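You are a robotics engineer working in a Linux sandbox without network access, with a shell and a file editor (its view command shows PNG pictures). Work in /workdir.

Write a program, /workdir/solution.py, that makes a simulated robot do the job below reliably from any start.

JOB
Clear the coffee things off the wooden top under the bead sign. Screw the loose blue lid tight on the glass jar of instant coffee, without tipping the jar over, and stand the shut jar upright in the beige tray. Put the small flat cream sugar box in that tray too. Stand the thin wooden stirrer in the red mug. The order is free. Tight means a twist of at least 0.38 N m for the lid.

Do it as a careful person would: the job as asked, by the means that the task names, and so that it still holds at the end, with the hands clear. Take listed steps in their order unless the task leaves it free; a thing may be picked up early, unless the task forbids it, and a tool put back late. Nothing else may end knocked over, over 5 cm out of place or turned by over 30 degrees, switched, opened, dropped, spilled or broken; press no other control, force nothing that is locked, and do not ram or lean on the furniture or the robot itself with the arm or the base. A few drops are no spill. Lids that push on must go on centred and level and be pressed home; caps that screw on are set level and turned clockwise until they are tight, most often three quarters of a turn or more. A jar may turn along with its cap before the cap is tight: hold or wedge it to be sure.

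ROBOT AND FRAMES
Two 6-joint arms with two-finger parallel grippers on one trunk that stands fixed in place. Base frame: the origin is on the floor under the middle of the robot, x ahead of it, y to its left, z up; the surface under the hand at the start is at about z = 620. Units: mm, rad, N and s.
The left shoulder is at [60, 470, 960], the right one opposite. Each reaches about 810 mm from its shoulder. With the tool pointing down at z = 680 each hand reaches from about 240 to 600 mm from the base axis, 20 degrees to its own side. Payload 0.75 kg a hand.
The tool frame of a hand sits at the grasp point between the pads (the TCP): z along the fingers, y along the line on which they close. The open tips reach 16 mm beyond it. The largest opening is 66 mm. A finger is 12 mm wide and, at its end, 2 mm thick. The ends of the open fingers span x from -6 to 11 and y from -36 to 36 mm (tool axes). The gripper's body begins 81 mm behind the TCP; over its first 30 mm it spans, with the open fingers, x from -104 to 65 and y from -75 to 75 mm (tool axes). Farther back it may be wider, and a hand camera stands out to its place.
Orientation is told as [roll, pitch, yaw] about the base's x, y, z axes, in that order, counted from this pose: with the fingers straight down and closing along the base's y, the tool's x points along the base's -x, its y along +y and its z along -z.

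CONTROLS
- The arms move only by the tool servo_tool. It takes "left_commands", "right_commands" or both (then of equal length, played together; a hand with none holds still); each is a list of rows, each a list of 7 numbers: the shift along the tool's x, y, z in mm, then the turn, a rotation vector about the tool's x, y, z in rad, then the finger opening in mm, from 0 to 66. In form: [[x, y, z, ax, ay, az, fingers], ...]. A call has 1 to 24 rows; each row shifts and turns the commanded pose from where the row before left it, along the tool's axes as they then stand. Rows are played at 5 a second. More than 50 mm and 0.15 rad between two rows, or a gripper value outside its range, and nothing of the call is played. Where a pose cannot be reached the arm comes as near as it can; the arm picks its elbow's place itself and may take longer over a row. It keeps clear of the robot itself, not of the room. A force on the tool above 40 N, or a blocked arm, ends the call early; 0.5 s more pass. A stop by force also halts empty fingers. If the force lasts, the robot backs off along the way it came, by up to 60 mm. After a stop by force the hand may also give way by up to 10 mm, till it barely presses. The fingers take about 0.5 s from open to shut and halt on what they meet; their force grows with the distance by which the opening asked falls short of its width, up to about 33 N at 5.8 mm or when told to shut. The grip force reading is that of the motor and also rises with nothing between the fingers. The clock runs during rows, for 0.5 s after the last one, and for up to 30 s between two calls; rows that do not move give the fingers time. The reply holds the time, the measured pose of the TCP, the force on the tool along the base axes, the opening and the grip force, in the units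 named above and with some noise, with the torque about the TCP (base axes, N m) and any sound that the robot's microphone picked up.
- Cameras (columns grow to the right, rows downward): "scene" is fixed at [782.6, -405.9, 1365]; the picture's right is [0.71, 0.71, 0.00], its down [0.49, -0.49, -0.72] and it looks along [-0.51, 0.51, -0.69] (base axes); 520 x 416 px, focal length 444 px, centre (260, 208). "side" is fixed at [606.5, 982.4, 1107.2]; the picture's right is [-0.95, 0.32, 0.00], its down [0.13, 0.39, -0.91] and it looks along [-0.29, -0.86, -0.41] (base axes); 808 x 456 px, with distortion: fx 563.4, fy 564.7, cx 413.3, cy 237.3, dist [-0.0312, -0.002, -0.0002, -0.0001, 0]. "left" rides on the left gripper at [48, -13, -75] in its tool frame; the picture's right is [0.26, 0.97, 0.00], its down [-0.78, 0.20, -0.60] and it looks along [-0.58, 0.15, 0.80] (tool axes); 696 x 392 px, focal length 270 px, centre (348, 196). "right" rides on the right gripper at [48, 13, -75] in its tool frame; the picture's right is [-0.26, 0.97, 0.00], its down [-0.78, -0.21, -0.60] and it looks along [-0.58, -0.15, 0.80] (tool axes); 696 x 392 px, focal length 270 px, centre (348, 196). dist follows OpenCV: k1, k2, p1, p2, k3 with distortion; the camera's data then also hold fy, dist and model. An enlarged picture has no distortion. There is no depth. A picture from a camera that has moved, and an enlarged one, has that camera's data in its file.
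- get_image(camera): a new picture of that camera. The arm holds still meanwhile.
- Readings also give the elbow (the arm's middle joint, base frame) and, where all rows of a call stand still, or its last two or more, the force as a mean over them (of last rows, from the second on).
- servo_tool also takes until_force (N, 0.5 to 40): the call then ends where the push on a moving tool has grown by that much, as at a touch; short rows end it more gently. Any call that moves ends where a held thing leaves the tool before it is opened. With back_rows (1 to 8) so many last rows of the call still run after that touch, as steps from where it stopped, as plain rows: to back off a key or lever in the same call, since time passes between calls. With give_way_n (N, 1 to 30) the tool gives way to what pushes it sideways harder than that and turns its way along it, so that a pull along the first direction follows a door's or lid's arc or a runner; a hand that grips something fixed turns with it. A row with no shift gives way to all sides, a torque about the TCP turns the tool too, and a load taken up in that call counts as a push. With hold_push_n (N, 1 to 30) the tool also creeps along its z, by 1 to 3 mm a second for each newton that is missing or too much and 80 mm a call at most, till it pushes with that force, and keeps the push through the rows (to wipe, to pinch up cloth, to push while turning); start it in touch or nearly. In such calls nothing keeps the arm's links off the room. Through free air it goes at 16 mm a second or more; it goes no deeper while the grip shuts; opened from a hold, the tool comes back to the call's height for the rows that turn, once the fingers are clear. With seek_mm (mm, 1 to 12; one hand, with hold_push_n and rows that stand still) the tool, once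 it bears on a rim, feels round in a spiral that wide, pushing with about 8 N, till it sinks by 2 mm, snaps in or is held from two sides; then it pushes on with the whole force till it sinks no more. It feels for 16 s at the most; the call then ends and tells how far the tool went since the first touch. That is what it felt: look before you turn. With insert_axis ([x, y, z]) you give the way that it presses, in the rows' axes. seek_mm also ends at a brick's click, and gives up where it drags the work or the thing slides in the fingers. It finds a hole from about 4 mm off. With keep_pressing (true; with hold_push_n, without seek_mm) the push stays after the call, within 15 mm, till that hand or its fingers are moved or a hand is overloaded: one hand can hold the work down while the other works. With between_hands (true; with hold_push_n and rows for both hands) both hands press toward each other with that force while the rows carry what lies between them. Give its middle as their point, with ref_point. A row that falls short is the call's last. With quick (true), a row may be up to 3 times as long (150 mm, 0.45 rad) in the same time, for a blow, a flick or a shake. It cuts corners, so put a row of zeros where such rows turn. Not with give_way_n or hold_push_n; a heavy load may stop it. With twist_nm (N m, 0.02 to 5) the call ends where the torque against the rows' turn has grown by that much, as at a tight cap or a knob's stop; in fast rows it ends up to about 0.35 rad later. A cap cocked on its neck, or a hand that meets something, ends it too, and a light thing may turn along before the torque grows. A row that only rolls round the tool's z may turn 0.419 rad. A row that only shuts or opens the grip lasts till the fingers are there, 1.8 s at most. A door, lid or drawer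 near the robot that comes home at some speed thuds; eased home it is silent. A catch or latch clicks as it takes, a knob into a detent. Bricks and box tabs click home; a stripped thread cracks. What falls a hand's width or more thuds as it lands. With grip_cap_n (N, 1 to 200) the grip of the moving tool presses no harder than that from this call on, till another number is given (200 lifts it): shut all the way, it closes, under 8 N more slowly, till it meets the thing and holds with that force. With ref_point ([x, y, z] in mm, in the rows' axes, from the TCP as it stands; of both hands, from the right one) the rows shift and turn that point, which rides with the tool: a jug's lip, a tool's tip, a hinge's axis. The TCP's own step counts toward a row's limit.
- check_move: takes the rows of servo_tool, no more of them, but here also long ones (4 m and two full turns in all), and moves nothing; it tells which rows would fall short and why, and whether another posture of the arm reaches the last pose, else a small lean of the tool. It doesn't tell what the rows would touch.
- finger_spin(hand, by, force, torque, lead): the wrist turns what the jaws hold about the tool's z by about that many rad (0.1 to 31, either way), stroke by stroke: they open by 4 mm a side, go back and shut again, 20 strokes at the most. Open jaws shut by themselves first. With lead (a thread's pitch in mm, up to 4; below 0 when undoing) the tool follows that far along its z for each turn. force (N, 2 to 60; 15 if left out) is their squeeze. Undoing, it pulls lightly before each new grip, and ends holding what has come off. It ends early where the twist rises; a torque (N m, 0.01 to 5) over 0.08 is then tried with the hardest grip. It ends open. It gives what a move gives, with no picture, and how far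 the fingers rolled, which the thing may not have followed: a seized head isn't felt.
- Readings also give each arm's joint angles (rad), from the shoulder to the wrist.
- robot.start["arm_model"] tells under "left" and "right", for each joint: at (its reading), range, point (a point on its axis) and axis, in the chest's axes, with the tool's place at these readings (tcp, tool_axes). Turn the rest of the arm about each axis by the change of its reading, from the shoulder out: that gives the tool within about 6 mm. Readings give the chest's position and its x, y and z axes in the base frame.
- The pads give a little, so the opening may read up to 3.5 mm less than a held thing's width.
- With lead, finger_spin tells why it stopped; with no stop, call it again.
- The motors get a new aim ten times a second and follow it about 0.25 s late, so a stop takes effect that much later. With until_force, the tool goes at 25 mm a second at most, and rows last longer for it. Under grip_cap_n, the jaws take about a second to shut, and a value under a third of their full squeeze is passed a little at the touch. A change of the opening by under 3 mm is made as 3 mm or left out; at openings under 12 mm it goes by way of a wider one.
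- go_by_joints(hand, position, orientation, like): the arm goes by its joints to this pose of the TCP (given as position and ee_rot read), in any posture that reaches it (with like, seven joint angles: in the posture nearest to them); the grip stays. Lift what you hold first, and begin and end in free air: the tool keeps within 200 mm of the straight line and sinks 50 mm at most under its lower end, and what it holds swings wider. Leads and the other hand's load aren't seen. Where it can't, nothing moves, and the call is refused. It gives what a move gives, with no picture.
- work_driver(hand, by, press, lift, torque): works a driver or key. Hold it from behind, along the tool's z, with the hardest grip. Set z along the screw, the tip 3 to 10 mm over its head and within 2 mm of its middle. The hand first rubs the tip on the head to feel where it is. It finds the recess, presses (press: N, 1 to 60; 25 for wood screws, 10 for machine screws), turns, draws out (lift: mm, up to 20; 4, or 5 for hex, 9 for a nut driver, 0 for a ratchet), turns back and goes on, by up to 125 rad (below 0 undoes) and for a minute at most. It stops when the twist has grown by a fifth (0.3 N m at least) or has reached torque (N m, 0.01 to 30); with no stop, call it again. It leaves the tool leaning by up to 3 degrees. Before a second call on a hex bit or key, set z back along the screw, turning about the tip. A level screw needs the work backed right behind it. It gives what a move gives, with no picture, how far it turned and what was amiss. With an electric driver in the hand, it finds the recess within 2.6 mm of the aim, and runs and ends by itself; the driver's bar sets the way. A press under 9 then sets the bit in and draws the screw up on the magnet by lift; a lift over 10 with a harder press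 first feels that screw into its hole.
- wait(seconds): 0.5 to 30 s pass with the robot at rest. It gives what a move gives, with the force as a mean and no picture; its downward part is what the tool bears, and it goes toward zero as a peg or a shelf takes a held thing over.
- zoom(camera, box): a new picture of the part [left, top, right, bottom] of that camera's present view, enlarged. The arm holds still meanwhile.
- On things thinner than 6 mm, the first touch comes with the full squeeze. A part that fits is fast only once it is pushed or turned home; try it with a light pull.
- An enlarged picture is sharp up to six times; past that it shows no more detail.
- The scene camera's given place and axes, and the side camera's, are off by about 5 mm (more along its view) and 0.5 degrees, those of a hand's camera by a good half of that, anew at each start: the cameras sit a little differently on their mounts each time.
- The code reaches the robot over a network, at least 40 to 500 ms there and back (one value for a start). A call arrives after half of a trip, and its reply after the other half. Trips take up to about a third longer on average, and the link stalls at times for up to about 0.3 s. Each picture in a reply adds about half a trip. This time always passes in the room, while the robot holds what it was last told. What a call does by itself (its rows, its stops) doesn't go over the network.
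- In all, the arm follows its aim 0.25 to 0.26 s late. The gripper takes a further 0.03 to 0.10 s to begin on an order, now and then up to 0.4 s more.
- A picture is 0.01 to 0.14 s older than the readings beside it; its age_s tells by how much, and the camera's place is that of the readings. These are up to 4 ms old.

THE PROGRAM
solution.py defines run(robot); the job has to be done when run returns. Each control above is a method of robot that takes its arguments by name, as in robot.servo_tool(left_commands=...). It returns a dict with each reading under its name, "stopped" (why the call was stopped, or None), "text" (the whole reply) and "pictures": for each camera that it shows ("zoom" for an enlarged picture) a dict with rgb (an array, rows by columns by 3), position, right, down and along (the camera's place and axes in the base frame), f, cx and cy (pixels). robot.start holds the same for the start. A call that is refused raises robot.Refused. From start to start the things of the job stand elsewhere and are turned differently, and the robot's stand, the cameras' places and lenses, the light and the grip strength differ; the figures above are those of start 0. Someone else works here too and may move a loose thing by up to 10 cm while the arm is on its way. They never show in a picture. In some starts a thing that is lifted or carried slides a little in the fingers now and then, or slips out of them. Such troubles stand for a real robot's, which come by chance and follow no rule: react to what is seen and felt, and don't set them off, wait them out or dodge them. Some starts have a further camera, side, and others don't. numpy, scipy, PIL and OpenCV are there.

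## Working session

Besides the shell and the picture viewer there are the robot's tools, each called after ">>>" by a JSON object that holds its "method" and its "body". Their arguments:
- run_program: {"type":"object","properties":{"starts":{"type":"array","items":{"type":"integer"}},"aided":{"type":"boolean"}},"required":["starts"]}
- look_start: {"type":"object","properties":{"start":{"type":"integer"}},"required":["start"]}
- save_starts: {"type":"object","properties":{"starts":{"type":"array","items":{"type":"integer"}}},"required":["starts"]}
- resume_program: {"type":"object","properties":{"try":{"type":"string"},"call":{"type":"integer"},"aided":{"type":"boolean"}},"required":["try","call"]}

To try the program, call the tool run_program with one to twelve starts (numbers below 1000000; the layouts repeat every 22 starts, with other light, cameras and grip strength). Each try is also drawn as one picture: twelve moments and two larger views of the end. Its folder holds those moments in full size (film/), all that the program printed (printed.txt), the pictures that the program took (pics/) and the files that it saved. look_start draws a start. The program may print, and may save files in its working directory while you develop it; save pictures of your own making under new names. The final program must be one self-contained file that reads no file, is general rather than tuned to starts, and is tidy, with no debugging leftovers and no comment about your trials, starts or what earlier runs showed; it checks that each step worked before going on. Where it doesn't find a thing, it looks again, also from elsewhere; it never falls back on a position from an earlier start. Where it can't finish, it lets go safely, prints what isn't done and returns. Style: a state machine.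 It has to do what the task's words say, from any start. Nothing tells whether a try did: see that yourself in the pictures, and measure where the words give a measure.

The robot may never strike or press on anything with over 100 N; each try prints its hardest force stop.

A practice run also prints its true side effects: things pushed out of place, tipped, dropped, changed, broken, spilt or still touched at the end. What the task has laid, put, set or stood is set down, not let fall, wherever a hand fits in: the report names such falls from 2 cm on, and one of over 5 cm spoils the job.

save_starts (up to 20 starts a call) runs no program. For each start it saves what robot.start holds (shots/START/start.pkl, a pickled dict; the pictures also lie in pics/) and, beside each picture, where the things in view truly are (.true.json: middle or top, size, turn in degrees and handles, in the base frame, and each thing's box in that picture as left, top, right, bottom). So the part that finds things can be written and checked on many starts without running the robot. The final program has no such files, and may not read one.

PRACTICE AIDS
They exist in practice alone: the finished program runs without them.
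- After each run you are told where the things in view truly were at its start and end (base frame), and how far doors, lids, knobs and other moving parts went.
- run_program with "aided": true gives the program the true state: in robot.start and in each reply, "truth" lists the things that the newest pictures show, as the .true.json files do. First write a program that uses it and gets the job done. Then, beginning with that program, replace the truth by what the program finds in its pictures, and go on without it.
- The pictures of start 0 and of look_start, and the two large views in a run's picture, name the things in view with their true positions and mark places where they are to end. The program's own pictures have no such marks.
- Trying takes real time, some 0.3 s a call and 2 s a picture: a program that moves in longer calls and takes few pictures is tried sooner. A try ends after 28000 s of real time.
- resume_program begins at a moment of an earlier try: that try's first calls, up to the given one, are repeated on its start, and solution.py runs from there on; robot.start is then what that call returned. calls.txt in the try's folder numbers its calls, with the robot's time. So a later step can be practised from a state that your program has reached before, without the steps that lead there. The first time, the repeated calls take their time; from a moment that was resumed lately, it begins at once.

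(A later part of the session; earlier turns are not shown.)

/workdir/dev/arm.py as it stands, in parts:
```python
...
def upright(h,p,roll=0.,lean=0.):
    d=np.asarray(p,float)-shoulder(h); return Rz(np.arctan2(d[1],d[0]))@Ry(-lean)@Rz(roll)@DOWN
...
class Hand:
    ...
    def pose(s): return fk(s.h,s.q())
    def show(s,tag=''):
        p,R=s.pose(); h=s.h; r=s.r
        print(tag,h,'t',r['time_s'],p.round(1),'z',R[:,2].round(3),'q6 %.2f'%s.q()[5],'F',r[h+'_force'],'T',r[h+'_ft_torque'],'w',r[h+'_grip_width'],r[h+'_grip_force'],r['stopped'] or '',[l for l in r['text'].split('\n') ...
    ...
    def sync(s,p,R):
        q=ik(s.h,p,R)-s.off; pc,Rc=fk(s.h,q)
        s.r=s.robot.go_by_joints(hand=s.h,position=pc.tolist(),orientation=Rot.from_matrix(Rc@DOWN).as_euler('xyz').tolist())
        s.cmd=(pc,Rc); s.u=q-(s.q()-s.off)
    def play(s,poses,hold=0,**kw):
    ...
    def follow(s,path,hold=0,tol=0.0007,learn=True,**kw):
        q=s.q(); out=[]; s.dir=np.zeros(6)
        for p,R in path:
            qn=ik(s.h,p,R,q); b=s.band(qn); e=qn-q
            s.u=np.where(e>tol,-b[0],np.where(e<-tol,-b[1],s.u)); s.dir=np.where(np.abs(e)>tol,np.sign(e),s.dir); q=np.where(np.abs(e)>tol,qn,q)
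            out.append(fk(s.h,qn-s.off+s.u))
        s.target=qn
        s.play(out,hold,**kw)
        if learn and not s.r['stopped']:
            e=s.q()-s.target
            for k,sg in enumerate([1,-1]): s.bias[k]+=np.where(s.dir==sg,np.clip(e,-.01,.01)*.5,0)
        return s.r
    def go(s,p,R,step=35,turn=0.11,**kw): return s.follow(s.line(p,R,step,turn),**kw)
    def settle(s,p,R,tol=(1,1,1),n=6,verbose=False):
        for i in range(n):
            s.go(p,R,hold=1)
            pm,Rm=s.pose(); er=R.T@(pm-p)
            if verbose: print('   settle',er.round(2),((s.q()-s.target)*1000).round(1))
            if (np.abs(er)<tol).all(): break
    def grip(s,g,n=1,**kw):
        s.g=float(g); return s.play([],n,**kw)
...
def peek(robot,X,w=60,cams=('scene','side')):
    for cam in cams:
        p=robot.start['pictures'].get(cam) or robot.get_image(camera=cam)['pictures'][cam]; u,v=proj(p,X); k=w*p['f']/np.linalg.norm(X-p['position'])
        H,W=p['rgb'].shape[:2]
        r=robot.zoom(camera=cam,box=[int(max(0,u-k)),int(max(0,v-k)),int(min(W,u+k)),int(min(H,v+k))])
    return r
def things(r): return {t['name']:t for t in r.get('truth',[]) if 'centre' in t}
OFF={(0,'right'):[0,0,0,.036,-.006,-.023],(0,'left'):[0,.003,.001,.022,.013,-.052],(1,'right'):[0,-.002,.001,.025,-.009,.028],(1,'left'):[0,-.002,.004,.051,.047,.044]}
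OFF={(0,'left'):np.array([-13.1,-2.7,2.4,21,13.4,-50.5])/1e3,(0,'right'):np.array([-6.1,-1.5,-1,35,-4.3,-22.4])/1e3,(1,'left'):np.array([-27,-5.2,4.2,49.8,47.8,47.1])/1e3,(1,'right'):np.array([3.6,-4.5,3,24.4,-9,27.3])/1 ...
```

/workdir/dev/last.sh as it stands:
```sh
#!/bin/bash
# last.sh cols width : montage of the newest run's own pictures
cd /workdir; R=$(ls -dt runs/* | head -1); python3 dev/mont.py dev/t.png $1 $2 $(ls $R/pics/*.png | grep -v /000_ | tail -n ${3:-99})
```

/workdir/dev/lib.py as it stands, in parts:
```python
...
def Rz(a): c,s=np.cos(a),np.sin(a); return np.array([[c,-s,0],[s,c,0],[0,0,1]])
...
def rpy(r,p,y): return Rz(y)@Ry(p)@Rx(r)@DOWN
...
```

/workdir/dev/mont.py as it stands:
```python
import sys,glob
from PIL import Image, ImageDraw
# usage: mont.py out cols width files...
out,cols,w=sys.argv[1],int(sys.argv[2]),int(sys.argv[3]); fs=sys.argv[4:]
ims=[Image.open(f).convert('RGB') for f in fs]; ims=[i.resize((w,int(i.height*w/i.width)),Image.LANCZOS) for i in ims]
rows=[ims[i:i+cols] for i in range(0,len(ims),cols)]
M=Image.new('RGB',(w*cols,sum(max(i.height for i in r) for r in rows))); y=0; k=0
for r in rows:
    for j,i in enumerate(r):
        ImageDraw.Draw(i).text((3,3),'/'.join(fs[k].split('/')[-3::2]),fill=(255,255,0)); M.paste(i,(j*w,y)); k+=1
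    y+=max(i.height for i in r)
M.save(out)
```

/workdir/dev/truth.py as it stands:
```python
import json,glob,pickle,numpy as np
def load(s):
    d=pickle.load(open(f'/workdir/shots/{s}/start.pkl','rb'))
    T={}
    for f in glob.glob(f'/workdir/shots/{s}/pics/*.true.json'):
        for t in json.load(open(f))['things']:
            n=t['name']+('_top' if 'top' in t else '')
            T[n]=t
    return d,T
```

```bash
cd /workdir
cat > /tmp/lay.py <<'EOF'
import sys; sys.path.insert(0,'/workdir/dev')
from truth import load
import numpy as np
for s in range(22):
    st,T=load(s); o='%2d '%s
    for n in ['lid','coffee jar','sugar box','mug','wooden stirrer','finished work tray']:
        if n not in T: o+=' %s ?'%n; continue
        c=np.array(T[n]['centre']); o+='| %s %3d %4d L%3d R%3d '%(n.split()[-1][:3],c[0],c[1],np.hypot(c[0]-60,c[1]-470),np.hypot(c[0]-60,c[1]+470))
    print(o)
EOF
python3 /tmp/lay.py
```

```text
 0 | lid 310   60 L480 R586 | jar 256  176 L353 R675 | box 619  189 L625 R864 | mug 381  -34 L597 R541 | sti 470 -134 L730 R530 | tra 361  405 L307 R925 
 1 | lid 310  -40 L567 R497 | jar 311   96 L450 R619 | box 445   -9 L614 R600 | mug 561  -66 L733 R643 | sti 384 -304 L839 R364 | tra 365  383 L317 R905 
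 2 | lid 360  -90 L635 R484 | jar 358   73 L496 R619 | box 516   97 L589 R727 | mug 573 -147 L802 R606 | sti 415 -317 L863 R386 | tra 454  354 L410 R913 
 3 | lid 310  -40 L567 R497 | jar 301   68 L468 R589 | box 411  107 L504 R675 | mug 579 -161 L817 R604 | sti 320 -324 L835 R298 | tra 515  318 L479 R909 
 4 | lid 310 -140 L659 R414 | jar 343   34 L519 R578 | box 488  -57 L678 R594 | mug 607 -167 L839 R625 | sti 373 -408 L932 R319 | tra 418  325 L386 R871 
 5 | lid 310  -40 L567 R497 | jar 264   69 L449 R576 | box 506   61 L605 R693 | mug 433 -243 L804 R436 | sti 283 -276 L778 R295  finished work tray ?
 6 | lid 310  -40 L567 R497 | jar 373   69 L508 R623 | box 485  128 L545 R733 | mug 533  -70 L717 R619 | sti 443 -253 L818 R440 | tra 461  395 L407 R953 
 7 | lid 360   10 L549 R566 | jar 359  121 L459 R662 | box 559  120 L609 R772 | mug 482 -164 L761 R521 | sti 363 -198 L733 R407 | tra 455  340 L415 R901 
 8 | lid 310  -40 L567 R497 | jar 335  101 L460 R633 | box 606  177 L619 R846 | mug 424 -110 L684 R511 | sti 317 -241 L756 R344 | tra 363  309 L343 R835 
 9 | lid 310  -40 L567 R497 | jar 465   99 L549 R698 | box 446    6 L603 R612 | mug 524 -166 L787 R554 | sti 372 -286 L817 R362 | tra 393  353 L352 R887 
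10 | lid 310 -140 L659 R414 | jar 447  -24 L627 R590 | box 541 -117 L758 R596 | mug 612 -245 L903 R596 | sti 393 -355 L889 R352 | tra 452  247 L450 R817 
11 | lid 360 -190 L724 R410 | jar 355  -72 L617 R495 | box 593 -173 L835 R610 | mug 525 -319 L915 R488 | sti 373 -272 L805 R370 | tra 499  271 L481 R861 
12 | lid 310   10 L523 R541 | jar 442  150 L498 R728 | box 413   37 L558 R617 | mug 450 -168 L747 R493 | sti 286 -103 L615 R431 | tra 440  412 L384 R960 
13 | lid 310  -40 L567 R497 | jar 327   47 L500 R581 | box 565  122 L613 R778 | mug 508 -204 L809 R521 | sti 262 -226 L724 R316 | tra 348  363 L307 R881 
14 | lid 310  -40 L567 R497 | jar 309   63 L477 R588 | box 547  150 L582 R788 | mug 472  -71 L680 R573 | sti 318 -144 L666 R415  finished work tray ?
15 | lid 310   60 L480 R586 | jar 338  171 L408 R698 | box 594  161 L616 R826 | mug 495   56 L600 R682 | sti 304 -173 L687 R384 | tra 432  394 L379 R940 
16 | lid 310  -40 L567 R497 | jar 305   74 L465 R596 | box 459   55 L575 R659 | mug 514 -141 L761 R560 | sti 296 -305 L810 R287 | tra 392  359 L350 R893 
17 | lid 310  -90 L613 R454 | jar 384   48 L532 R610 | box 483   47 L598 R667 | mug 554 -298 L913 R523 | sti 312 -369 L876 R271 | tra 484  267 L470 R850 
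18 | lid 310   10 L523 R541 | jar 295  160 L389 R672 | box 464   41 L589 R651 | mug 525 -120 L751 R582 | sti 308 -202 L716 R365 | tra 461  377 L411 R937 
19 | lid 360   10 L549 R566 | jar 339  109 L456 R642 | box 512   80 L596 R711 | mug 553  -99 L752 R617 | sti 361 -231 L762 R384  finished work tray ?
20 | lid 310  -40 L567 R497 | jar 272   99 L427 R607 | box 453  112 L531 R702 | mug 580  -96 L768 R640 | sti 328 -333 L846 R300 | tra 420  418 L363 R958 
21 | lid 310  -90 L613 R454 | jar 488   51 L598 R674 | box 451  -56 L655 R569 | mug 492 -155 L759 R534 | sti 311 -342 L849 R281 | tra 492  336 L452 R914 
```

```bash
cd /workdir; python3 - <<'EOF'
s=open('dev/arm.py').read()
s=s.replace("s.bias[k]+=np.where(s.dir==sg,np.clip(e,-.01,.01)*.5,0)","s.bias[k]=np.clip(s.bias[k]+np.where(s.dir==sg,np.clip(e,-.006,.006)*.5,0),-.008,.008)")
open('dev/arm.py','w').write(s)
EOF
cat > solution.py <<'EOF'
import sys; sys.path.insert(0,'/workdir/dev')
from arm import *
def lidtruth(robot,h):
    r=robot.get_image(camera=h.h); t=things(r); p,R=h.pose()
    for n in ('lid','coffee jar'):
        if n in t: print('   ',n,t[n]['centre'],t[n]['yaw'],t[n]['tilt'],'in tool',(R.T@(t[n]['centre']-p)).round(1))
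    return t
def run(robot):
    L=Hand(robot,'left',OFF[0,'left']); Rr=Hand(robot,'right',OFF[0,'right'])
    Rr.sync(np.array([330,-330,950.]),rpy(0,0,0))
    lid=np.array([310,60,646.]); h=L; R=upright(h.h,lid)
    h.sync(lid+[0,0,250],R); h.show()
    a=lid+R@[22,0,0]
    h.go(a+[0,0,40],R); h.settle(a+[0,0,25],R,tol=(1.5,1,2),verbose=True); lidtruth(robot,h)
    h.go(a+[0,0,-2],R,step=10); h.show('down'); lidtruth(robot,h)
    h.go(lid+[0,0,-2],R,step=4); h.show('slide'); lidtruth(robot,h)
    h.grip(0); h.show('shut'); lidtruth(robot,h)
    h.go(lid+[0,0,200],R); h.show('lift'); lidtruth(robot,h)
EOF
```

```text
(no output)
```

>>> {"method": "run_program", "body": {"starts": [0], "aided": true}}

```text
start 0: the program ran to its end; ended at 15 s after 13 calls; force stops 0; side effects: coffee jar/cap is still touched; picture: runs/014_start0/film.png
truly, at the start (base frame, mm): coffee jar middle [256.0, 176.0, 701.0], turned 21.0 degrees; wooden stirrer middle [470.0, -134.0, 622.0], turned -174.0 degrees; staff mug0 top [362.0, -33.0, 626.0], turned -2.0 degrees; finished work tray top [361.0, 405.0, 622.0], turned -40.0 degrees; sugar box middle [619.0, 189.0, 626.0], turned -34.0 degrees; mug middle [381.0, -34.0, 668.0], turned -2.0 degrees; lid middle [310.0, 60.0, 633.0], turned -90.0 degrees; finished work tray middle [361.0, 405.0, 640.0], turned -40.0 degrees
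truly, at the end (base frame, mm): coffee jar middle [256.0, 176.0, 701.0], turned 21.0 degrees; wooden stirrer middle [470.0, -134.0, 622.0], turned -174.0 degrees; staff mug0 top [362.0, -33.0, 626.0], turned -2.0 degrees; finished work tray top [361.0, 405.0, 622.0], turned -40.0 degrees; sugar box middle [619.0, 189.0, 626.0], turned -34.0 degrees; lid middle [311.0, 58.0, 833.0], turned -90.0 degrees; mug middle [381.0, -34.0, 668.0], turned -2.0 degrees; capsule machine crank middle [580.0, -530.0, 901.0], turned to 0.0 degrees (shut 0.0, open 1110.0); hopper capsule middle [649.0, -470.0, 1065.0], turned -91.0 degrees; finished work tray middle [361.0, 405.0, 640.0], turned -40.0 degrees; hopper capsule middle [700.0, -470.0, 1065.0], turned -90.0 degrees
truly, parts that move: capsule machine crank turns from 0 (shut) to 1110 (open) degrees: 0 at the start, 0 to 0 on the way, 0 at the end
 left t 3.7 [308.5  65.  890.3] z [-0.015  0.016 -1.   ] q6 0.00 F [-8.7, 14.5, -0.4] T [0.18, 0.18, 0.09] w 66.1 0.0  []
   settle [ 0.61 -0.12  1.26] [ 1.9  1.9  1.9 -5.9 -4.   8.9]
    lid [310.0, 60.0, 633.0] -90.0 0 in tool [-22.6  -0.1  36.7]
    coffee jar [256.0, 176.0, 701.0] 21.0 0 in tool [104.5  14.8 -31.2]
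down left t 8.2 [299.6  79.7 644.5] z [ 0. -0. -1.] q6 -0.00 F [-6.8, 10.3, 8.3] T [0.34, 0.12, -0.04] w 66.1 0.1  []
    lid [310.0, 60.0, 633.0] -90.0 0 in tool [-22.2  -1.5  11.5]
    coffee jar [256.0, 176.0, 701.0] 21.0 0 in tool [104.9  13.  -56.6]
slide left t 10.4 [309.1  59.9 643.6] z [-0.001  0.004 -1.   ] q6 0.00 F [-7.6, 12.7, 8.3] T [-0.31, -0.2, -0.05] w 66.1 0.1  []
    lid [310.0, 60.0, 633.0] -90.0 0 in tool [-0.4  0.8 10.6]
    coffee jar [256.0, 176.0, 701.0] 21.0 0 in tool [126.9  15.4 -56.9]
shut left t 12.2 [309.4  59.4 643.4] z [ 0.002  0.003 -1.   ] q6 0.01 F [-5.3, 8.5, 7.8] T [-0.09, 0.15, 0.04] w 63.8 33.2  []
    lid [310.0, 60.0, 633.0] -90.0 0 in tool [ 0.1  0.7 10.4]
    coffee jar [256.0, 176.0, 701.0] 21.0 0 in tool [127.4  15.7 -57.3]
lift left t 14.3 [310.3  58.2 842.5] z [ 0.    -0.004 -1.   ] q6 -0.00 F [-0.2, 0.0, -7.5] T [-0.21, -0.22, 0.0] w 63.8 32.9  []
    lid [311.0, 58.0, 833.0] -90.0 0 in tool [-0.5  0.5  9.5]
    coffee jar [256.0, 176.0, 701.0] 21.0 0 in tool [129.3  15.2 141.1]
```

```bash
cd /workdir; cat $(ls -dt runs/* | head -1)/printed.txt; ./dev/last.sh 3 420
```

```text
 left t 3.7 [308.5  65.  890.3] z [-0.015  0.016 -1.   ] q6 0.00 F [-8.7, 14.5, -0.4] T [0.18, 0.18, 0.09] w 66.1 0.0  []
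   settle [ 0.61 -0.12  1.26] [ 1.9  1.9  1.9 -5.9 -4.   8.9]
    lid [310.0, 60.0, 633.0] -90.0 0 in tool [-22.6  -0.1  36.7]
    coffee jar [256.0, 176.0, 701.0] 21.0 0 in tool [104.5  14.8 -31.2]
down left t 8.2 [299.6  79.7 644.5] z [ 0. -0. -1.] q6 -0.00 F [-6.8, 10.3, 8.3] T [0.34, 0.12, -0.04] w 66.1 0.1  []
    lid [310.0, 60.0, 633.0] -90.0 0 in tool [-22.2  -1.5  11.5]
    coffee jar [256.0, 176.0, 701.0] 21.0 0 in tool [104.9  13.  -56.6]
slide left t 10.4 [309.1  59.9 643.6] z [-0.001  0.004 -1.   ] q6 0.00 F [-7.6, 12.7, 8.3] T [-0.31, -0.2, -0.05] w 66.1 0.1  []
    lid [310.0, 60.0, 633.0] -90.0 0 in tool [-0.4  0.8 10.6]
    coffee jar [256.0, 176.0, 701.0] 21.0 0 in tool [126.9  15.4 -56.9]
shut left t 12.2 [309.4  59.4 643.4] z [ 0.002  0.003 -1.   ] q6 0.01 F [-5.3, 8.5, 7.8] T [-0.09, 0.15, 0.04] w 63.8 33.2  []
    lid [310.0, 60.0, 633.0] -90.0 0 in tool [ 0.1  0.7 10.4]
    coffee jar [256.0, 176.0, 701.0] 21.0 0 in tool [127.4  15.7 -57.3]
lift left t 14.3 [310.3  58.2 842.5] z [ 0.    -0.004 -1.   ] q6 -0.00 F [-0.2, 0.0, -7.5] T [-0.21, -0.22, 0.0] w 63.8 32.9  []
    lid [311.0, 58.0, 833.0] -90.0 0 in tool [-0.5  0.5  9.5]
    coffee jar [256.0, 176.0, 701.0] 21.0 0 in tool [129.3  15.2 141.1]
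```

View /workdir/dev/t.png

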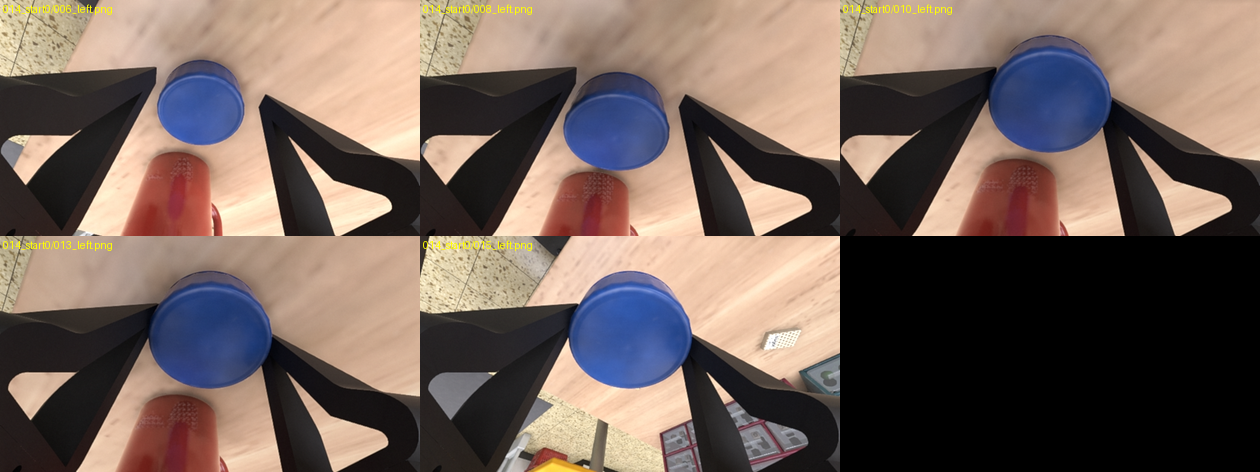

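```bash
cd /workdir
cat > solution.py <<'EOF'
import sys; sys.path.insert(0,'/workdir/dev')
from arm import *
def lidtruth(robot,h):
    r=robot.get_image(camera=h.h); t=things(r); p,R=h.pose()
    for n in ('lid','coffee jar'):
        if n in t: print('   ',n,t[n]['centre'],t[n]['yaw'],t[n]['tilt'],'in tool',(R.T@(t[n]['centre']-p)).round(1))
    return t
def run(robot):
    h=Hand(robot,'left',OFF[0,'left']); h.g=0.
    jar=np.array([256,176,783.]); R=upright(h.h,jar,roll=2.8)
    h.sync(h.pose()[0]+[0,0,30],h.pose()[1])
    h.go(jar+[0,0,70],R); h.show('above')
    peek(robot,h.pose()[0]+[0,0,50],w=170)
    h.settle(jar+[0,0,34],R,tol=(.8,.8,2),verbose=True); lidtruth(robot,h); peek(robot,jar,w=70)
    for k in range(9):
        h.go(jar+[0,0,30-3*k],R,learn=False); h.show(k)
    lidtruth(robot,h); peek(robot,jar,w=70)
EOF
```

```text
(no output)
```

>>> {"method": "resume_program", "body": {"try": "014_start0", "call": 12, "aided": true}}

```text
start 0: the program ran to its end; ended at 37 s after 29 calls; force stops 0; side effects: coffee jar/cap is still touched; picture: runs/015_start0/film.png
truly, at the start (base frame, mm): coffee jar middle [256.0, 176.0, 701.0], turned 21.0 degrees; wooden stirrer middle [470.0, -134.0, 622.0], turned -174.0 degrees; staff mug0 top [362.0, -33.0, 626.0], turned -2.0 degrees; finished work tray top [361.0, 405.0, 622.0], turned -40.0 degrees; sugar box middle [619.0, 189.0, 626.0], turned -34.0 degrees; mug middle [381.0, -34.0, 668.0], turned -2.0 degrees; lid middle [310.0, 60.0, 633.0], turned -90.0 degrees; finished work tray middle [361.0, 405.0, 640.0], turned -40.0 degrees
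truly, at the end (base frame, mm): coffee jar middle [257.0, 173.0, 702.0], turned 21.0 degrees; wooden stirrer middle [470.0, -134.0, 622.0], turned -174.0 degrees; staff mug0 top [362.0, -33.0, 626.0], turned -2.0 degrees; finished work tray top [361.0, 405.0, 622.0], turned -40.0 degrees; sugar box middle [619.0, 189.0, 626.0], turned -34.0 degrees; lid middle [261.0, 168.0, 796.0], turned 73.0 degrees; mug middle [381.0, -34.0, 668.0], turned -2.0 degrees; finished work tray middle [361.0, 405.0, 640.0], turned -40.0 degrees; capsule machine crank middle [580.0, -530.0, 901.0], turned to 0.0 degrees (shut 0.0, open 1110.0); top plan chest drawer middle [509.0, 180.0, 532.0], slid to 0.0 (shut 0.0, open 613.0); hopper capsule middle [649.0, -470.0, 1065.0], turned -91.0 degrees; hopper capsule middle [700.0, -470.0, 1065.0], turned -90.0 degrees
truly, parts that move: capsule machine crank turns from 0 (shut) to 1110 (open) degrees: 0 at the start, 0 to 0 on the way, 0 at the end; top plan chest drawer slides from 0 (shut) to 613 (open) mm: 0 at the start, 0 to 0 on the way, 0 at the end
above left t 21.8 [254.8 176.7 853.6] z [-0.003 -0.    -1.   ] q6 2.79 F [7.4, -11.6, -3.8] T [0.28, 0.22, 0.05] w 63.8 32.8  []
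   settle [-0.44 -1.8  -0.58] [-3.  -3.4  2.9 -5.7 -4.6  6.7]
   settle [-1.23 -0.12  0.68] [-2.   0.7  2.1  1.2  0.8 -6.3]
   settle [0.24 0.53 0.68] [ 2.3  3.2 -2.2 -1.6  2.   0.9]
    lid [257.0, 176.0, 807.0] 72.0 1 in tool [ 0.  -1.5  9.3]
    coffee jar [256.0, 176.0, 701.0] 21.0 0 in tool [  0.1  -0.5 115.3]
0 left t 28.7 [256.7 175.5 814.2] z [ 0.002 -0.002 -1.   ] q6 2.80 F [0.4, -2.8, 6.0] T [0.27, 0.23, 0.0] w 63.8 33.4  []
1 left t 29.6 [256.5 175.8 810.7] z [ 0.002 -0.003 -1.   ] q6 2.80 F [1.4, -1.7, 6.0] T [0.27, 0.27, 0.08] w 63.8 32.8  []
2 left t 30.5 [256.3 175.9 807.7] z [ 0.002 -0.002 -1.   ] q6 2.80 F [0.8, -2.7, 5.3] T [0.29, 0.24, 0.05] w 63.8 32.9  []
3 left t 31.3 [256.6 175.6 805.9] z [ 0.002 -0.002 -1.   ] q6 2.80 F [1.5, -1.9, 12.4] T [0.25, 0.59, -0.04] w 63.8 33.2  []
4 left t 32.4 [256.8 174.9 805.8] z [ 0.003 -0.005 -1.   ] q6 2.80 F [-1.0, -0.4, 16.3] T [0.44, 0.64, -0.06] w 63.8 32.9  []
5 left t 33.2 [257.1 173.7 805.9] z [ 0.007 -0.011 -1.   ] q6 2.80 F [-4.5, 5.5, 22.6] T [0.34, 0.8, -0.1] w 63.8 32.9  []
6 left t 34.1 [257.7 172.1 805.7] z [ 0.009 -0.018 -1.   ] q6 2.80 F [-3.7, 3.1, 25.2] T [0.4, 0.86, -0.17] w 63.8 33.1  []
7 left t 35.0 [258.7 170.5 805.6] z [ 0.016 -0.026 -1.   ] q6 2.80 F [-5.6, 6.2, 29.0] T [0.36, 0.8, -0.09] w 63.8 33.0  []
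8 left t 35.8 [259.3 168.7 804.9] z [ 0.02  -0.034 -0.999] q6 2.80 F [-4.7, 6.7, 32.8] T [0.32, 0.81, -0.09] w 64.1 32.9  []
    lid [261.0, 169.0, 796.0] 73.0 3 in tool [-0.2 -1.6  9. ]
    coffee jar [257.0, 173.0, 702.0] 21.0 2 in tool [ -8.7   2.3 102.7]
```

```bash
cd /workdir; ./dev/last.sh 4 400 8
```

```text
(no output)
```

View /workdir/dev/t.png

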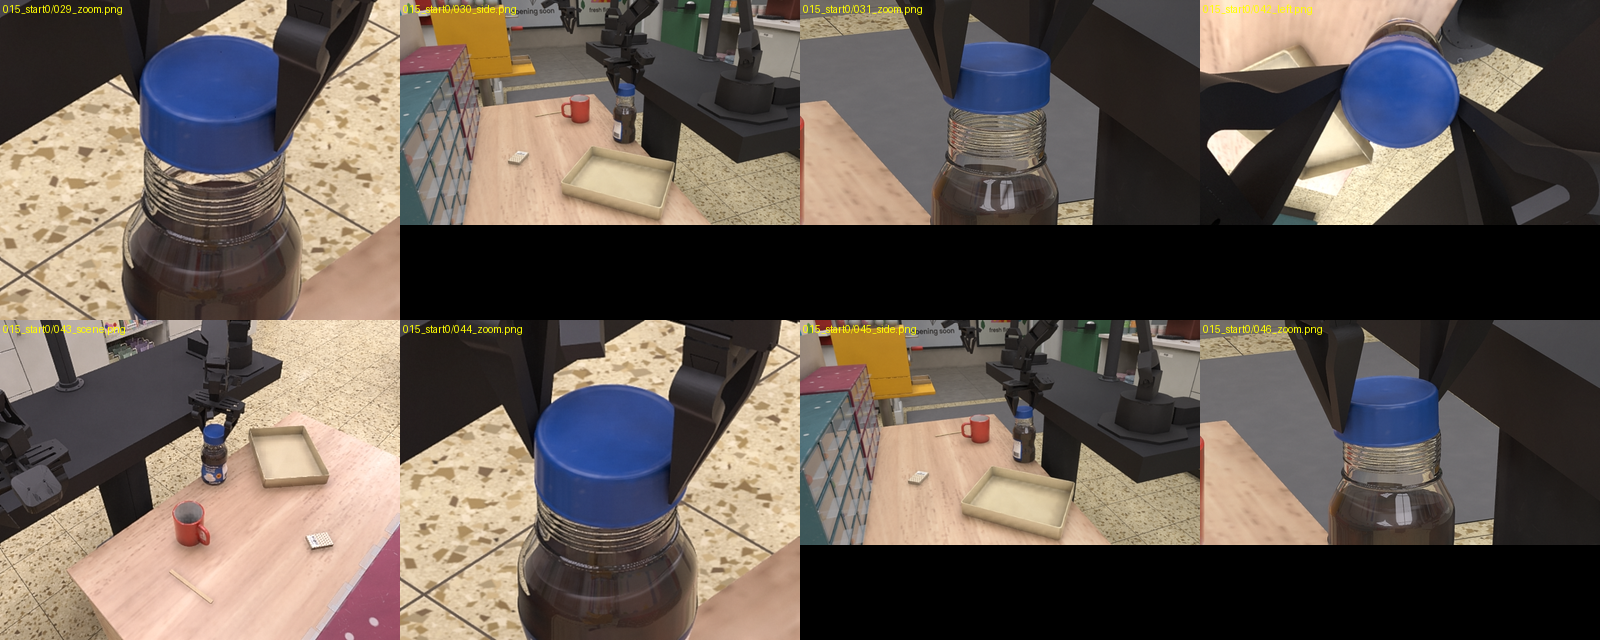

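```bash
cd /workdir; cat runs/015_start0/calls.txt | tr '\n' ';'; python3 dev/mont.py dev/t.png 2 700 $(ls runs/015_start0/pics/*zoom.png | head -2)
cat > solution.py <<'EOF'
import sys; sys.path.insert(0,'/workdir/dev')
from arm import *
def lidtruth(robot,h):
    r=robot.get_image(camera=h.h); t=things(r); p,R=h.pose()
    for n in ('lid','coffee jar'):
        if n in t: print('   ',n,t[n]['centre'],t[n]['yaw'],t[n]['tilt'],'in tool',(R.T@(t[n]['centre']-p)).round(1))
    return t
def run(robot):
    h=Hand(robot,'left',OFF[0,'left']); h.g=0.
    jar=np.array([256,176,783.]); R=upright(h.h,jar,roll=2.8)
    h.sync(h.pose()[0]+[0,0,30],h.pose()[1])
    h.go(jar+[0,0,70],R); h.show('above')
    h.settle(jar+[0,0,34],R,tol=(.8,.8,2),verbose=True); lidtruth(robot,h)
    h.go(jar+[0,0,24],R,step=4,learn=False); h.show()
    h.play([],3,hold_push_n=8,seek_mm=4); h.show('seek')
    lidtruth(robot,h); peek(robot,jar,w=70)
EOF
```

```text
1 2.0 s go_by_joints;2 3.7 s go_by_joints;3 5.5 s servo_tool;4 6.7 s servo_tool;5 6.8 s get_image;6 8.2 s servo_tool;7 8.4 s get_image;8 10.4 s servo_tool;9 10.5 s get_image;10 12.2 s servo_tool;11 12.4 s get_image;12 14.3 s servo_tool;13 15.3 s go_by_joints;14 20.8 s servo_tool;15 21.8 s servo_tool;16 22.0 s get_image;17 22.3 s zoom;18 22.5 s get_image;19 22.8 s zoom;20 24.1 s servo_tool;21 25.2 s servo_tool;22 26.3 s servo_tool;23 26.5 s get_image;24 26.8 s get_image;25 27.0 s zoom;26 27.3 s get_image;27 27.6 s zoom;28 28.7 s servo_tool;29 29.6 s servo_tool;30 30.5 s servo_tool;31 31.3 s servo_tool;32 32.4 s servo_tool;33 33.2 s servo_tool;34 34.1 s servo_tool;35 35.0 s servo_tool;36 35.8 s servo_tool;37 36.0 s get_image;38 36.3 s get_image;39 36.5 s zoom;40 36.9 s get_image;41 37.1 s zoom;
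```

View /workdir/dev/t.png

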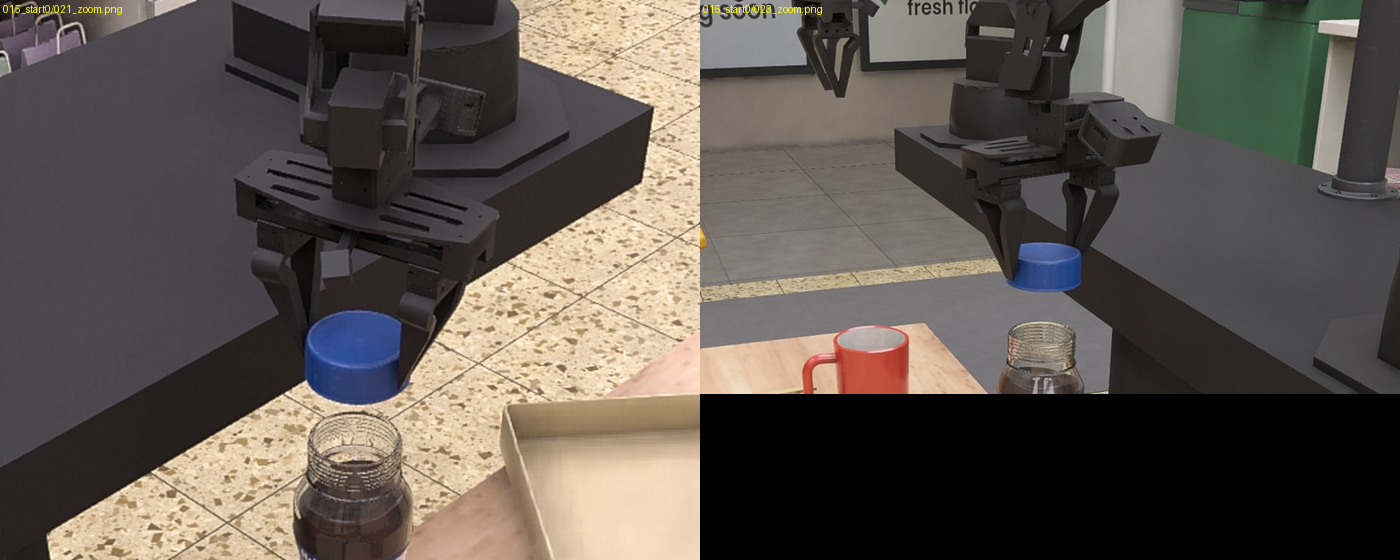

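>>> {"method": "resume_program", "body": {"try": "014_start0", "call": 12, "aided": true}}

```text
start 0: the program ran to its end; ended at 47 s after 15 calls; force stops 0; side effects: coffee jar/cap is still touched; picture: runs/016_start0/film.png
truly, at the start (base frame, mm): coffee jar middle [256.0, 176.0, 701.0], turned 21.0 degrees; wooden stirrer middle [470.0, -134.0, 622.0], turned -174.0 degrees; staff mug0 top [362.0, -33.0, 626.0], turned -2.0 degrees; finished work tray top [361.0, 405.0, 622.0], turned -40.0 degrees; sugar box middle [619.0, 189.0, 626.0], turned -34.0 degrees; mug middle [381.0, -34.0, 668.0], turned -2.0 degrees; lid middle [310.0, 60.0, 633.0], turned -90.0 degrees; finished work tray middle [361.0, 405.0, 640.0], turned -40.0 degrees
truly, at the end (base frame, mm): coffee jar middle [255.0, 175.0, 702.0], turned 22.0 degrees; wooden stirrer middle [470.0, -134.0, 622.0], turned -174.0 degrees; staff mug0 top [362.0, -33.0, 626.0], turned -2.0 degrees; finished work tray top [361.0, 405.0, 622.0], turned -40.0 degrees; sugar box middle [619.0, 189.0, 626.0], turned -34.0 degrees; lid middle [260.0, 177.0, 796.0], turned 73.0 degrees; mug middle [381.0, -34.0, 668.0], turned -2.0 degrees; finished work tray middle [361.0, 405.0, 640.0], turned -40.0 degrees; capsule machine crank middle [580.0, -530.0, 901.0], turned to 0.0 degrees (shut 0.0, open 1110.0); hopper capsule middle [649.0, -470.0, 1065.0], turned -91.0 degrees; top plan chest drawer middle [509.0, 180.0, 532.0], slid to 0.0 (shut 0.0, open 613.0); hopper capsule middle [700.0, -470.0, 1065.0], turned -90.0 degrees
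truly, parts that move: capsule machine crank turns from 0 (shut) to 1110 (open) degrees: 0 at the start, 0 to 0 on the way, 0 at the end; top plan chest drawer slides from 0 (shut) to 613 (open) mm: 0 at the start, 0 to 0 on the way, 0 at the end
above left t 21.8 [254.8 176.7 853.6] z [-0.003 -0.    -1.   ] q6 2.79 F [7.4, -11.6, -3.8] T [0.27, 0.22, 0.05] w 63.8 32.8  []
   settle [-0.37 -2.39 -0.5 ] [-7.  -2.9  2.6  0.8 -5.5  0. ]
   settle [-1.29 -1.16  0.78] [-3.7  1.4  1.4 -1.6  0.2  1. ]
   settle [ 0.51  1.11 -0.41] [ 3.7 -0.2 -1.6 -0.7  2.9 -1.3]
   settle [ 0.17  0.01 -0.61] [-0.4 -1.3 -0.7  1.4  1.6  4.1]
    lid [257.0, 176.0, 808.0] 73.0 1 in tool [ 0.1 -1.   9.6]
    coffee jar [256.0, 176.0, 701.0] 21.0 0 in tool [ -0.3  -0.1 116.6]
 left t 27.9 [257.2 177.2 807.2] z [ 0.003 -0.003 -1.   ] q6 2.80 F [1.5, -1.7, 5.9] T [0.27, 0.27, 0.12] w 63.8 32.8  []
seek left t 45.2 [259.  177.1 805.4] z [ 0.016 -0.016 -1.   ] q6 2.80 F [0.6, 6.4, 15.5] T [-0.24, 0.17, -0.03] w 63.8 32.6  ['the left tool went since the first touch: [1.8, 0.5, -0.5]']
    lid [260.0, 177.0, 796.0] 73.0 0 in tool [ 0.1 -0.8  9.4]
    coffee jar [255.0, 175.0, 702.0] 22.0 1 in tool [ -0.9   5.6 103.3]
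```

```bash
cd /workdir; cat > solution.py <<'EOF'
import sys; sys.path.insert(0,'/workdir/dev')
from arm import *
def lidtruth(robot,h):
    r=robot.get_image(camera=h.h); t=things(r); p,R=h.pose()
    for n in ('lid','coffee jar'):
        if n in t: print('   ',n,t[n]['centre'],t[n]['yaw'],t[n]['tilt'],'in tool',(R.T@(t[n]['centre']-p)).round(1))
    return t
def run(robot):
    h=Hand(robot,'left',OFF[0,'left']); h.g=0.
    jar=np.array([256,176,783.]); R=upright(h.h,jar,roll=2.8)
    h.sync(h.pose()[0]+[0,0,30],h.pose()[1])
    c=jar-R@[0.1,-.9,0]
    h.go(c+[0,0,70],R); h.show('above')
    h.settle(c+[0,0,26],R,tol=(.4,.4,1),n=10,verbose=True); lidtruth(robot,h)
    h.go(c+[0,0,20],R,step=4,learn=False); h.show()
    lidtruth(robot,h)
    for k in range(1,7):
        Rk=R@Rz(.4*k); h.go(jar-Rk@[0.1,-.9,0]+[0,0,19],Rk,learn=False); h.show(k); lidtruth(robot,h)
    peek(robot,jar,w=70)
EOF
```

```text
(no output)
```

>>> {"method": "resume_program", "body": {"try": "014_start0", "call": 12, "aided": true}}

```text
start 0: the program ran to its end; ended at 40 s after 26 calls; force stops 0; side effects: coffee jar/cap is still touched; picture: runs/017_start0/film.png
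truly, at the start (base frame, mm): coffee jar middle [256.0, 176.0, 701.0], turned 21.0 degrees; wooden stirrer middle [470.0, -134.0, 622.0], turned -174.0 degrees; staff mug0 top [362.0, -33.0, 626.0], turned -2.0 degrees; finished work tray top [361.0, 405.0, 622.0], turned -40.0 degrees; sugar box middle [619.0, 189.0, 626.0], turned -34.0 degrees; mug middle [381.0, -34.0, 668.0], turned -2.0 degrees; lid middle [310.0, 60.0, 633.0], turned -90.0 degrees; finished work tray middle [361.0, 405.0, 640.0], turned -40.0 degrees
truly, at the end (base frame, mm): coffee jar middle [256.0, 176.0, 702.0], turned 21.0 degrees; wooden stirrer middle [470.0, -134.0, 622.0], turned -174.0 degrees; staff mug0 top [362.0, -33.0, 626.0], turned -2.0 degrees; finished work tray top [361.0, 405.0, 622.0], turned -40.0 degrees; sugar box middle [619.0, 189.0, 626.0], turned -34.0 degrees; lid middle [258.0, 176.0, 793.0], turned -65.0 degrees; mug middle [381.0, -34.0, 668.0], turned -2.0 degrees; finished work tray middle [361.0, 405.0, 640.0], turned -40.0 degrees; capsule machine crank middle [580.0, -530.0, 901.0], turned to 0.0 degrees (shut 0.0, open 1110.0); top plan chest drawer middle [509.0, 180.0, 532.0], slid to 0.0 (shut 0.0, open 613.0); hopper capsule middle [649.0, -470.0, 1065.0], turned -91.0 degrees; hopper capsule middle [700.0, -470.0, 1065.0], turned -90.0 degrees; second plan chest drawer middle [509.0, 180.0, 431.0], slid to -0.0 (shut 0.0, open 613.0)
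truly, parts that move: capsule machine crank turns from 0 (shut) to 1110 (open) degrees: 0 at the start, 0 to 0 on the way, 0 at the end; top plan chest drawer slides from 0 (shut) to 613 (open) mm: 0 at the start, 0 to 0 on the way, 0 at the end; second plan chest drawer slides from 0 (shut) to 613 (open) mm: -0 at the start, -0 to -0 on the way, -0 at the end
above left t 21.8 [254.5 176.5 853.6] z [ 0.003 -0.005 -1.   ] q6 2.80 F [7.4, -11.5, -4.0] T [0.26, 0.17, 0.02] w 63.8 32.8  []
   settle [-0.05 -2.27 -1.11] [-5.7 -2.5 -1.1 -1.   0.7  0.9]
   settle [-0.41 -0.83 -0.02] [-1.8 -0.8  1.3 -2.  -1.5  1.5]
   settle [0.   0.41 0.96] [ 2.5  4.9 -3.7 -3.5  4.8  3.8]
   settle [ 0.21 -0.36  0.56] [-0.8  4.3 -4.7  0.2  4.9 -2.2]
    lid [257.0, 176.0, 799.0] 73.0 1 in tool [ 0.2 -1.5  9.4]
    coffee jar [256.0, 176.0, 701.0] 21.0 0 in tool [  0.3  -0.7 107.4]
 left t 27.8 [254.7 176.  804.1] z [-0.002 -0.005 -1.   ] q6 2.80 F [1.5, -2.3, 5.6] T [0.35, 0.14, -0.08] w 63.8 33.1  []
    lid [256.0, 176.0, 794.0] 73.0 0 in tool [ 0.3 -1.3 10.1]
    coffee jar [256.0, 176.0, 701.0] 21.0 0 in tool [ -0.2  -1.6 103.1]
1 left t 29.7 [254.8 174.7 803. ] z [-0.    -0.002 -1.   ] q6 2.40 F [-0.2, -0.7, 3.8] T [-0.2, -0.14, -0.06] w 63.8 33.5  []
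    lid [256.0, 175.0, 793.0] 50.0 0 in tool [-0.5 -1.2 10. ]
    coffee jar [256.0, 176.0, 701.0] 21.0 0 in tool [ -1.7  -1.  102. ]
2 left t 31.6 [255.6 176.2 802. ] z [-0.002 -0.001 -1.   ] q6 2.00 F [0.3, -3.6, 5.7] T [0.29, 0.19, 0.01] w 63.8 32.5  []
    lid [257.0, 176.0, 792.0] 27.0 0 in tool [-0.6 -1.3 10. ]
    coffee jar [256.0, 176.0, 702.0] 21.0 0 in tool [ -0.2  -0.6 100. ]
3 left t 33.5 [255.  177.  801.9] z [ 0.002 -0.002 -1.   ] q6 1.60 F [4.8, -11.8, -7.0] T [0.31, 0.23, -0.01] w 63.8 32.8  []
    lid [257.0, 177.0, 792.0] 4.0 1 in tool [-1.7 -1.1  9.9]
    coffee jar [256.0, 176.0, 702.0] 21.0 0 in tool [-0.2 -1.1 99.9]
4 left t 35.3 [256.3 176.3 802.8] z [ 0.003 -0.003 -1.   ] q6 1.20 F [-6.0, 7.5, 3.2] T [-0.23, -0.15, -0.02] w 63.8 32.8  []
    lid [258.0, 176.0, 793.0] -19.0 1 in tool [-1.6 -0.6  9.8]
    coffee jar [257.0, 176.0, 702.0] 21.0 0 in tool [ -0.5  -0.1 100.8]
5 left t 37.0 [257.1 176.8 802.7] z [ 0.002 -0.004 -1.   ] q6 0.79 F [-2.6, 2.3, 2.3] T [0.0, -0.06, -0.04] w 63.8 32.9  []
    lid [259.0, 176.0, 793.0] -42.0 1 in tool [-2.  -0.4  9.7]
    coffee jar [257.0, 176.0, 702.0] 21.0 1 in tool [  0.2  -0.4 100.7]
6 left t 38.8 [256.4 176.3 802.5] z [ 0.003 -0.004 -1.   ] q6 0.40 F [-6.5, 8.7, 2.5] T [-0.25, -0.13, 0.01] w 63.8 32.8  []
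    lid [258.0, 176.0, 793.0] -65.0 0 in tool [-1.5  0.6  9.5]
    coffee jar [256.0, 176.0, 702.0] 21.0 0 in tool [  0.7  -0.3 100.5]
```

```bash
cd /workdir; cat > solution.py <<'EOF'
import sys; sys.path.insert(0,'/workdir/dev')
from arm import *
def lidtruth(robot,h):
    r=robot.get_image(camera=h.h); t=things(r); p,R=h.pose()
    print('     ',*[(n[-3:],t[n]['centre'],t[n]['yaw'],t[n]['tilt']) for n in ('lid','coffee jar') if n in t])
    return t
def run(robot):
    h=Hand(robot,'left',OFF[0,'left']); h.g=0.
    jar=np.array([256,176,783.]); R=upright(h.h,jar,roll=2.8)
    h.sync(h.pose()[0]+[0,0,30],h.pose()[1])
    c=jar-R@[0.1,-.9,0]
    h.go(c+[0,0,70],R)
    h.settle(c+[0,0,26],R,tol=(.4,.4,1),n=10); lidtruth(robot,h)
    h.go(c+[0,0,20],R,step=4,learn=False); h.show()
    for z in range(17,-5,-3):
        h.go(c+[0,0,z],R,learn=False); h.show(z)
        if h.pose()[0][2]-783-z>2.5: break
    lidtruth(robot,h); peek(robot,jar,w=70,cams=['side'])
    for k in range(1,12):
        Rk=R@Rz(.5*k); z=h.pose()[0][2]-783-3; h.go(jar-Rk@[0.1,-.9,0]+[0,0,z],Rk,learn=False); h.show(k); lidtruth(robot,h)
    peek(robot,jar,w=70,cams=['side'])
EOF
```

```text
(no output)
```

>>> {"method": "resume_program", "body": {"try": "014_start0", "call": 12, "aided": true}}

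```text
start 0: the program ran to its end; ended at 52 s after 37 calls; force stops 0; side effects: coffee jar/cap is still touched; picture: runs/018_start0/film.png
truly, at the start (base frame, mm): coffee jar middle [256.0, 176.0, 701.0], turned 21.0 degrees; wooden stirrer middle [470.0, -134.0, 622.0], turned -174.0 degrees; staff mug0 top [362.0, -33.0, 626.0], turned -2.0 degrees; finished work tray top [361.0, 405.0, 622.0], turned -40.0 degrees; sugar box middle [619.0, 189.0, 626.0], turned -34.0 degrees; mug middle [381.0, -34.0, 668.0], turned -2.0 degrees; lid middle [310.0, 60.0, 633.0], turned -90.0 degrees; finished work tray middle [361.0, 405.0, 640.0], turned -40.0 degrees
truly, at the end (base frame, mm): coffee jar middle [259.0, 173.0, 702.0], turned 8.0 degrees; wooden stirrer middle [470.0, -134.0, 622.0], turned -174.0 degrees; staff mug0 top [362.0, -33.0, 626.0], turned -2.0 degrees; finished work tray top [361.0, 405.0, 622.0], turned -40.0 degrees; sugar box middle [619.0, 189.0, 626.0], turned -34.0 degrees; lid middle [259.0, 173.0, 776.0], turned 119.0 degrees; mug middle [381.0, -34.0, 668.0], turned -2.0 degrees; finished work tray middle [361.0, 405.0, 640.0], turned -40.0 degrees; capsule machine crank middle [580.0, -530.0, 901.0], turned to 0.0 degrees (shut 0.0, open 1110.0); hopper capsule middle [649.0, -470.0, 1065.0], turned -91.0 degrees; hopper capsule middle [700.0, -470.0, 1065.0], turned -90.0 degrees
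truly, parts that move: capsule machine crank turns from 0 (shut) to 1110 (open) degrees: 0 at the start, 0 to 0 on the way, 0 at the end; top plan chest drawer slides from 0 (shut) to 613 (open) mm: 0 at the start, 0 to 0 on the way, 0 at the end; second plan chest drawer slides from 0 (shut) to 613 (open) mm: -0 at the start, -0 to -0 on the way, -0 at the end
[ 0.003 -0.005 -1.   ] q6 2.80 F [-0.9, 3.8, 14.6] T [0.4, 0.63, 0.0] w 63.8 32.9  []
      ('lid', [258.0, 176.0, 796.0], 73.0, 2) ('jar', [256.0, 176.0, 701.0], 21.0, 0)
1 left t 31.3 [254.7 174.6 806.9] z [ 0.006 -0.006 -1.   ] q6 2.31 F [0.9, -3.1, -1.7] T [-0.2, -0.06, 0.05] w 63.8 32.8  []
      ('lid', [256.0, 175.0, 797.0], 44.0, 4) ('jar', [256.0, 174.0, 702.0], 20.0, 0)
2 left t 33.3 [253.9 177.2 805. ] z [-0.001 -0.003 -1.   ] q6 1.80 F [5.9, -11.3, -4.9] T [0.16, 0.24, 0.12] w 63.8 32.5  []
      ('lid', [255.0, 177.0, 796.0], 16.0, 4) ('jar', [256.0, 176.0, 702.0], 20.0, 1)
3 left t 35.2 [256.4 175.3 803. ] z [ 0.003 -0.006 -1.   ] q6 1.30 F [-3.0, 2.9, 4.5] T [0.25, 0.21, 0.13] w 63.8 32.6  []
      ('lid', [258.0, 175.0, 793.0], -13.0, 4) ('jar', [257.0, 175.0, 702.0], 20.0, 1)
4 left t 37.2 [256.5 176.9 799.5] z [-0.    -0.002 -1.   ] q6 0.80 F [1.4, -3.3, 5.2] T [0.27, 0.24, 0.04] w 63.8 33.2  []
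      ('lid', [258.0, 177.0, 790.0], -41.0, 4) ('jar', [257.0, 175.0, 702.0], 20.0, 1)
5 left t 39.2 [256.3 174.4 796.7] z [-0.    -0.004 -1.   ] q6 0.29 F [-5.4, 6.5, 3.3] T [0.0, 0.03, 0.0] w 63.8 32.8  []
      ('lid', [258.0, 174.0, 787.0], -71.0, 4) ('jar', [257.0, 174.0, 702.0], 20.0, 1)
6 left t 41.1 [256.4 176.1 792.9] z [-0.003 -0.001 -1.   ] q6 -0.21 F [-3.8, -0.1, 5.0] T [0.02, -0.05, -0.01] w 63.8 32.7  []
      ('lid', [258.0, 176.0, 783.0], -99.0, 4) ('jar', [257.0, 175.0, 702.0], 20.0, 1)
7 left t 43.2 [255.5 176.  788.3] z [-0.003  0.    -1.   ] q6 -0.71 F [-2.2, 1.4, 4.3] T [0.12, 0.1, 0.03] w 63.8 32.8  []
      ('lid', [257.0, 176.0, 779.0], -128.0, 4) ('jar', [256.0, 174.0, 702.0], 20.0, 0)
8 left t 45.3 [257.  173.9 787.2] z [ 0.004 -0.005 -1.   ] q6 -1.20 F [-9.2, 12.2, 12.0] T [0.12, -0.07, 0.01] w 63.8 32.8  []
      ('lid', [258.0, 174.0, 778.0], -156.0, 4) ('jar', [257.0, 174.0, 702.0], 19.0, 0)
9 left t 47.2 [256.8 173.7 787. ] z [ 0.002 -0.007 -1.   ] q6 -1.69 F [2.0, -1.9, 13.2] T [0.55, 0.08, 0.1] w 63.8 32.6  []
      ('lid', [258.0, 174.0, 777.0], 176.0, 3) ('jar', [257.0, 174.0, 702.0], 19.0, 0)
10 left t 49.2 [256.3 174.1 785.8] z [ 0.003 -0.003 -1.   ] q6 -2.19 F [0.0, -0.3, 11.4] T [0.26, -0.06, 0.07] w 63.8 32.4  []
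      ('lid', [257.0, 174.0, 776.0], 147.0, 0) ('jar', [257.0, 175.0, 702.0], 15.0, 0)
11 left t 51.2 [257.4 172.5 785.7] z [ 0.006 -0.011 -1.   ] q6 -2.69 F [-0.1, 2.7, 8.3] T [-0.03, -0.04, 0.02] w 63.5 32.3  []
      ('lid', [259.0, 173.0, 776.0], 119.0, 0) ('jar', [259.0, 173.0, 702.0], 8.0, 0)
```

```bash
cd /workdir; head -8 runs/018_start0/printed.txt; cat runs/018_start0/calls.txt | tail -8;  python3 dev/mont.py dev/t.png 2 600 $(ls runs/018_start0/pics/*zoom.png)
```

```text
      ('lid', [257.0, 176.0, 799.0], 72.0, 1) ('jar', [256.0, 176.0, 701.0], 21.0, 0)
 left t 27.7 [256.3 176.3 805.5] z [-0.004 -0.007 -1.   ] q6 2.79 F [1.7, -3.6, 13.6] T [0.47, 0.61, -0.08] w 63.8 32.9  []
17 left t 28.7 [256.4 175.9 805.2] z [ 0.003 -0.005 -1.   ] q6 2.80 F [-0.9, 3.8, 14.6] T [0.4, 0.63, 0.0] w 63.8 32.9  []
      ('lid', [258.0, 176.0, 796.0], 73.0, 2) ('jar', [256.0, 176.0, 701.0], 21.0, 0)
1 left t 31.3 [254.7 174.6 806.9] z [ 0.006 -0.006 -1.   ] q6 2.31 F [0.9, -3.1, -1.7] T [-0.2, -0.06, 0.05] w 63.8 32.8  []
      ('lid', [256.0, 175.0, 797.0], 44.0, 4) ('jar', [256.0, 174.0, 702.0], 20.0, 0)
2 left t 33.3 [253.9 177.2 805. ] z [-0.001 -0.003 -1.   ] q6 1.80 F [5.9, -11.3, -4.9] T [0.16, 0.24, 0.12] w 63.8 32.5  []
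      ('lid', [255.0, 177.0, 796.0], 16.0, 4) ('jar', [256.0, 176.0, 702.0], 20.0, 1)
42 47.2 s servo_tool
43 47.4 s get_image
44 49.2 s servo_tool
45 49.4 s get_image
46 51.2 s servo_tool
47 51.4 s get_image
48 51.6 s get_image
49 52.0 s zoom
```

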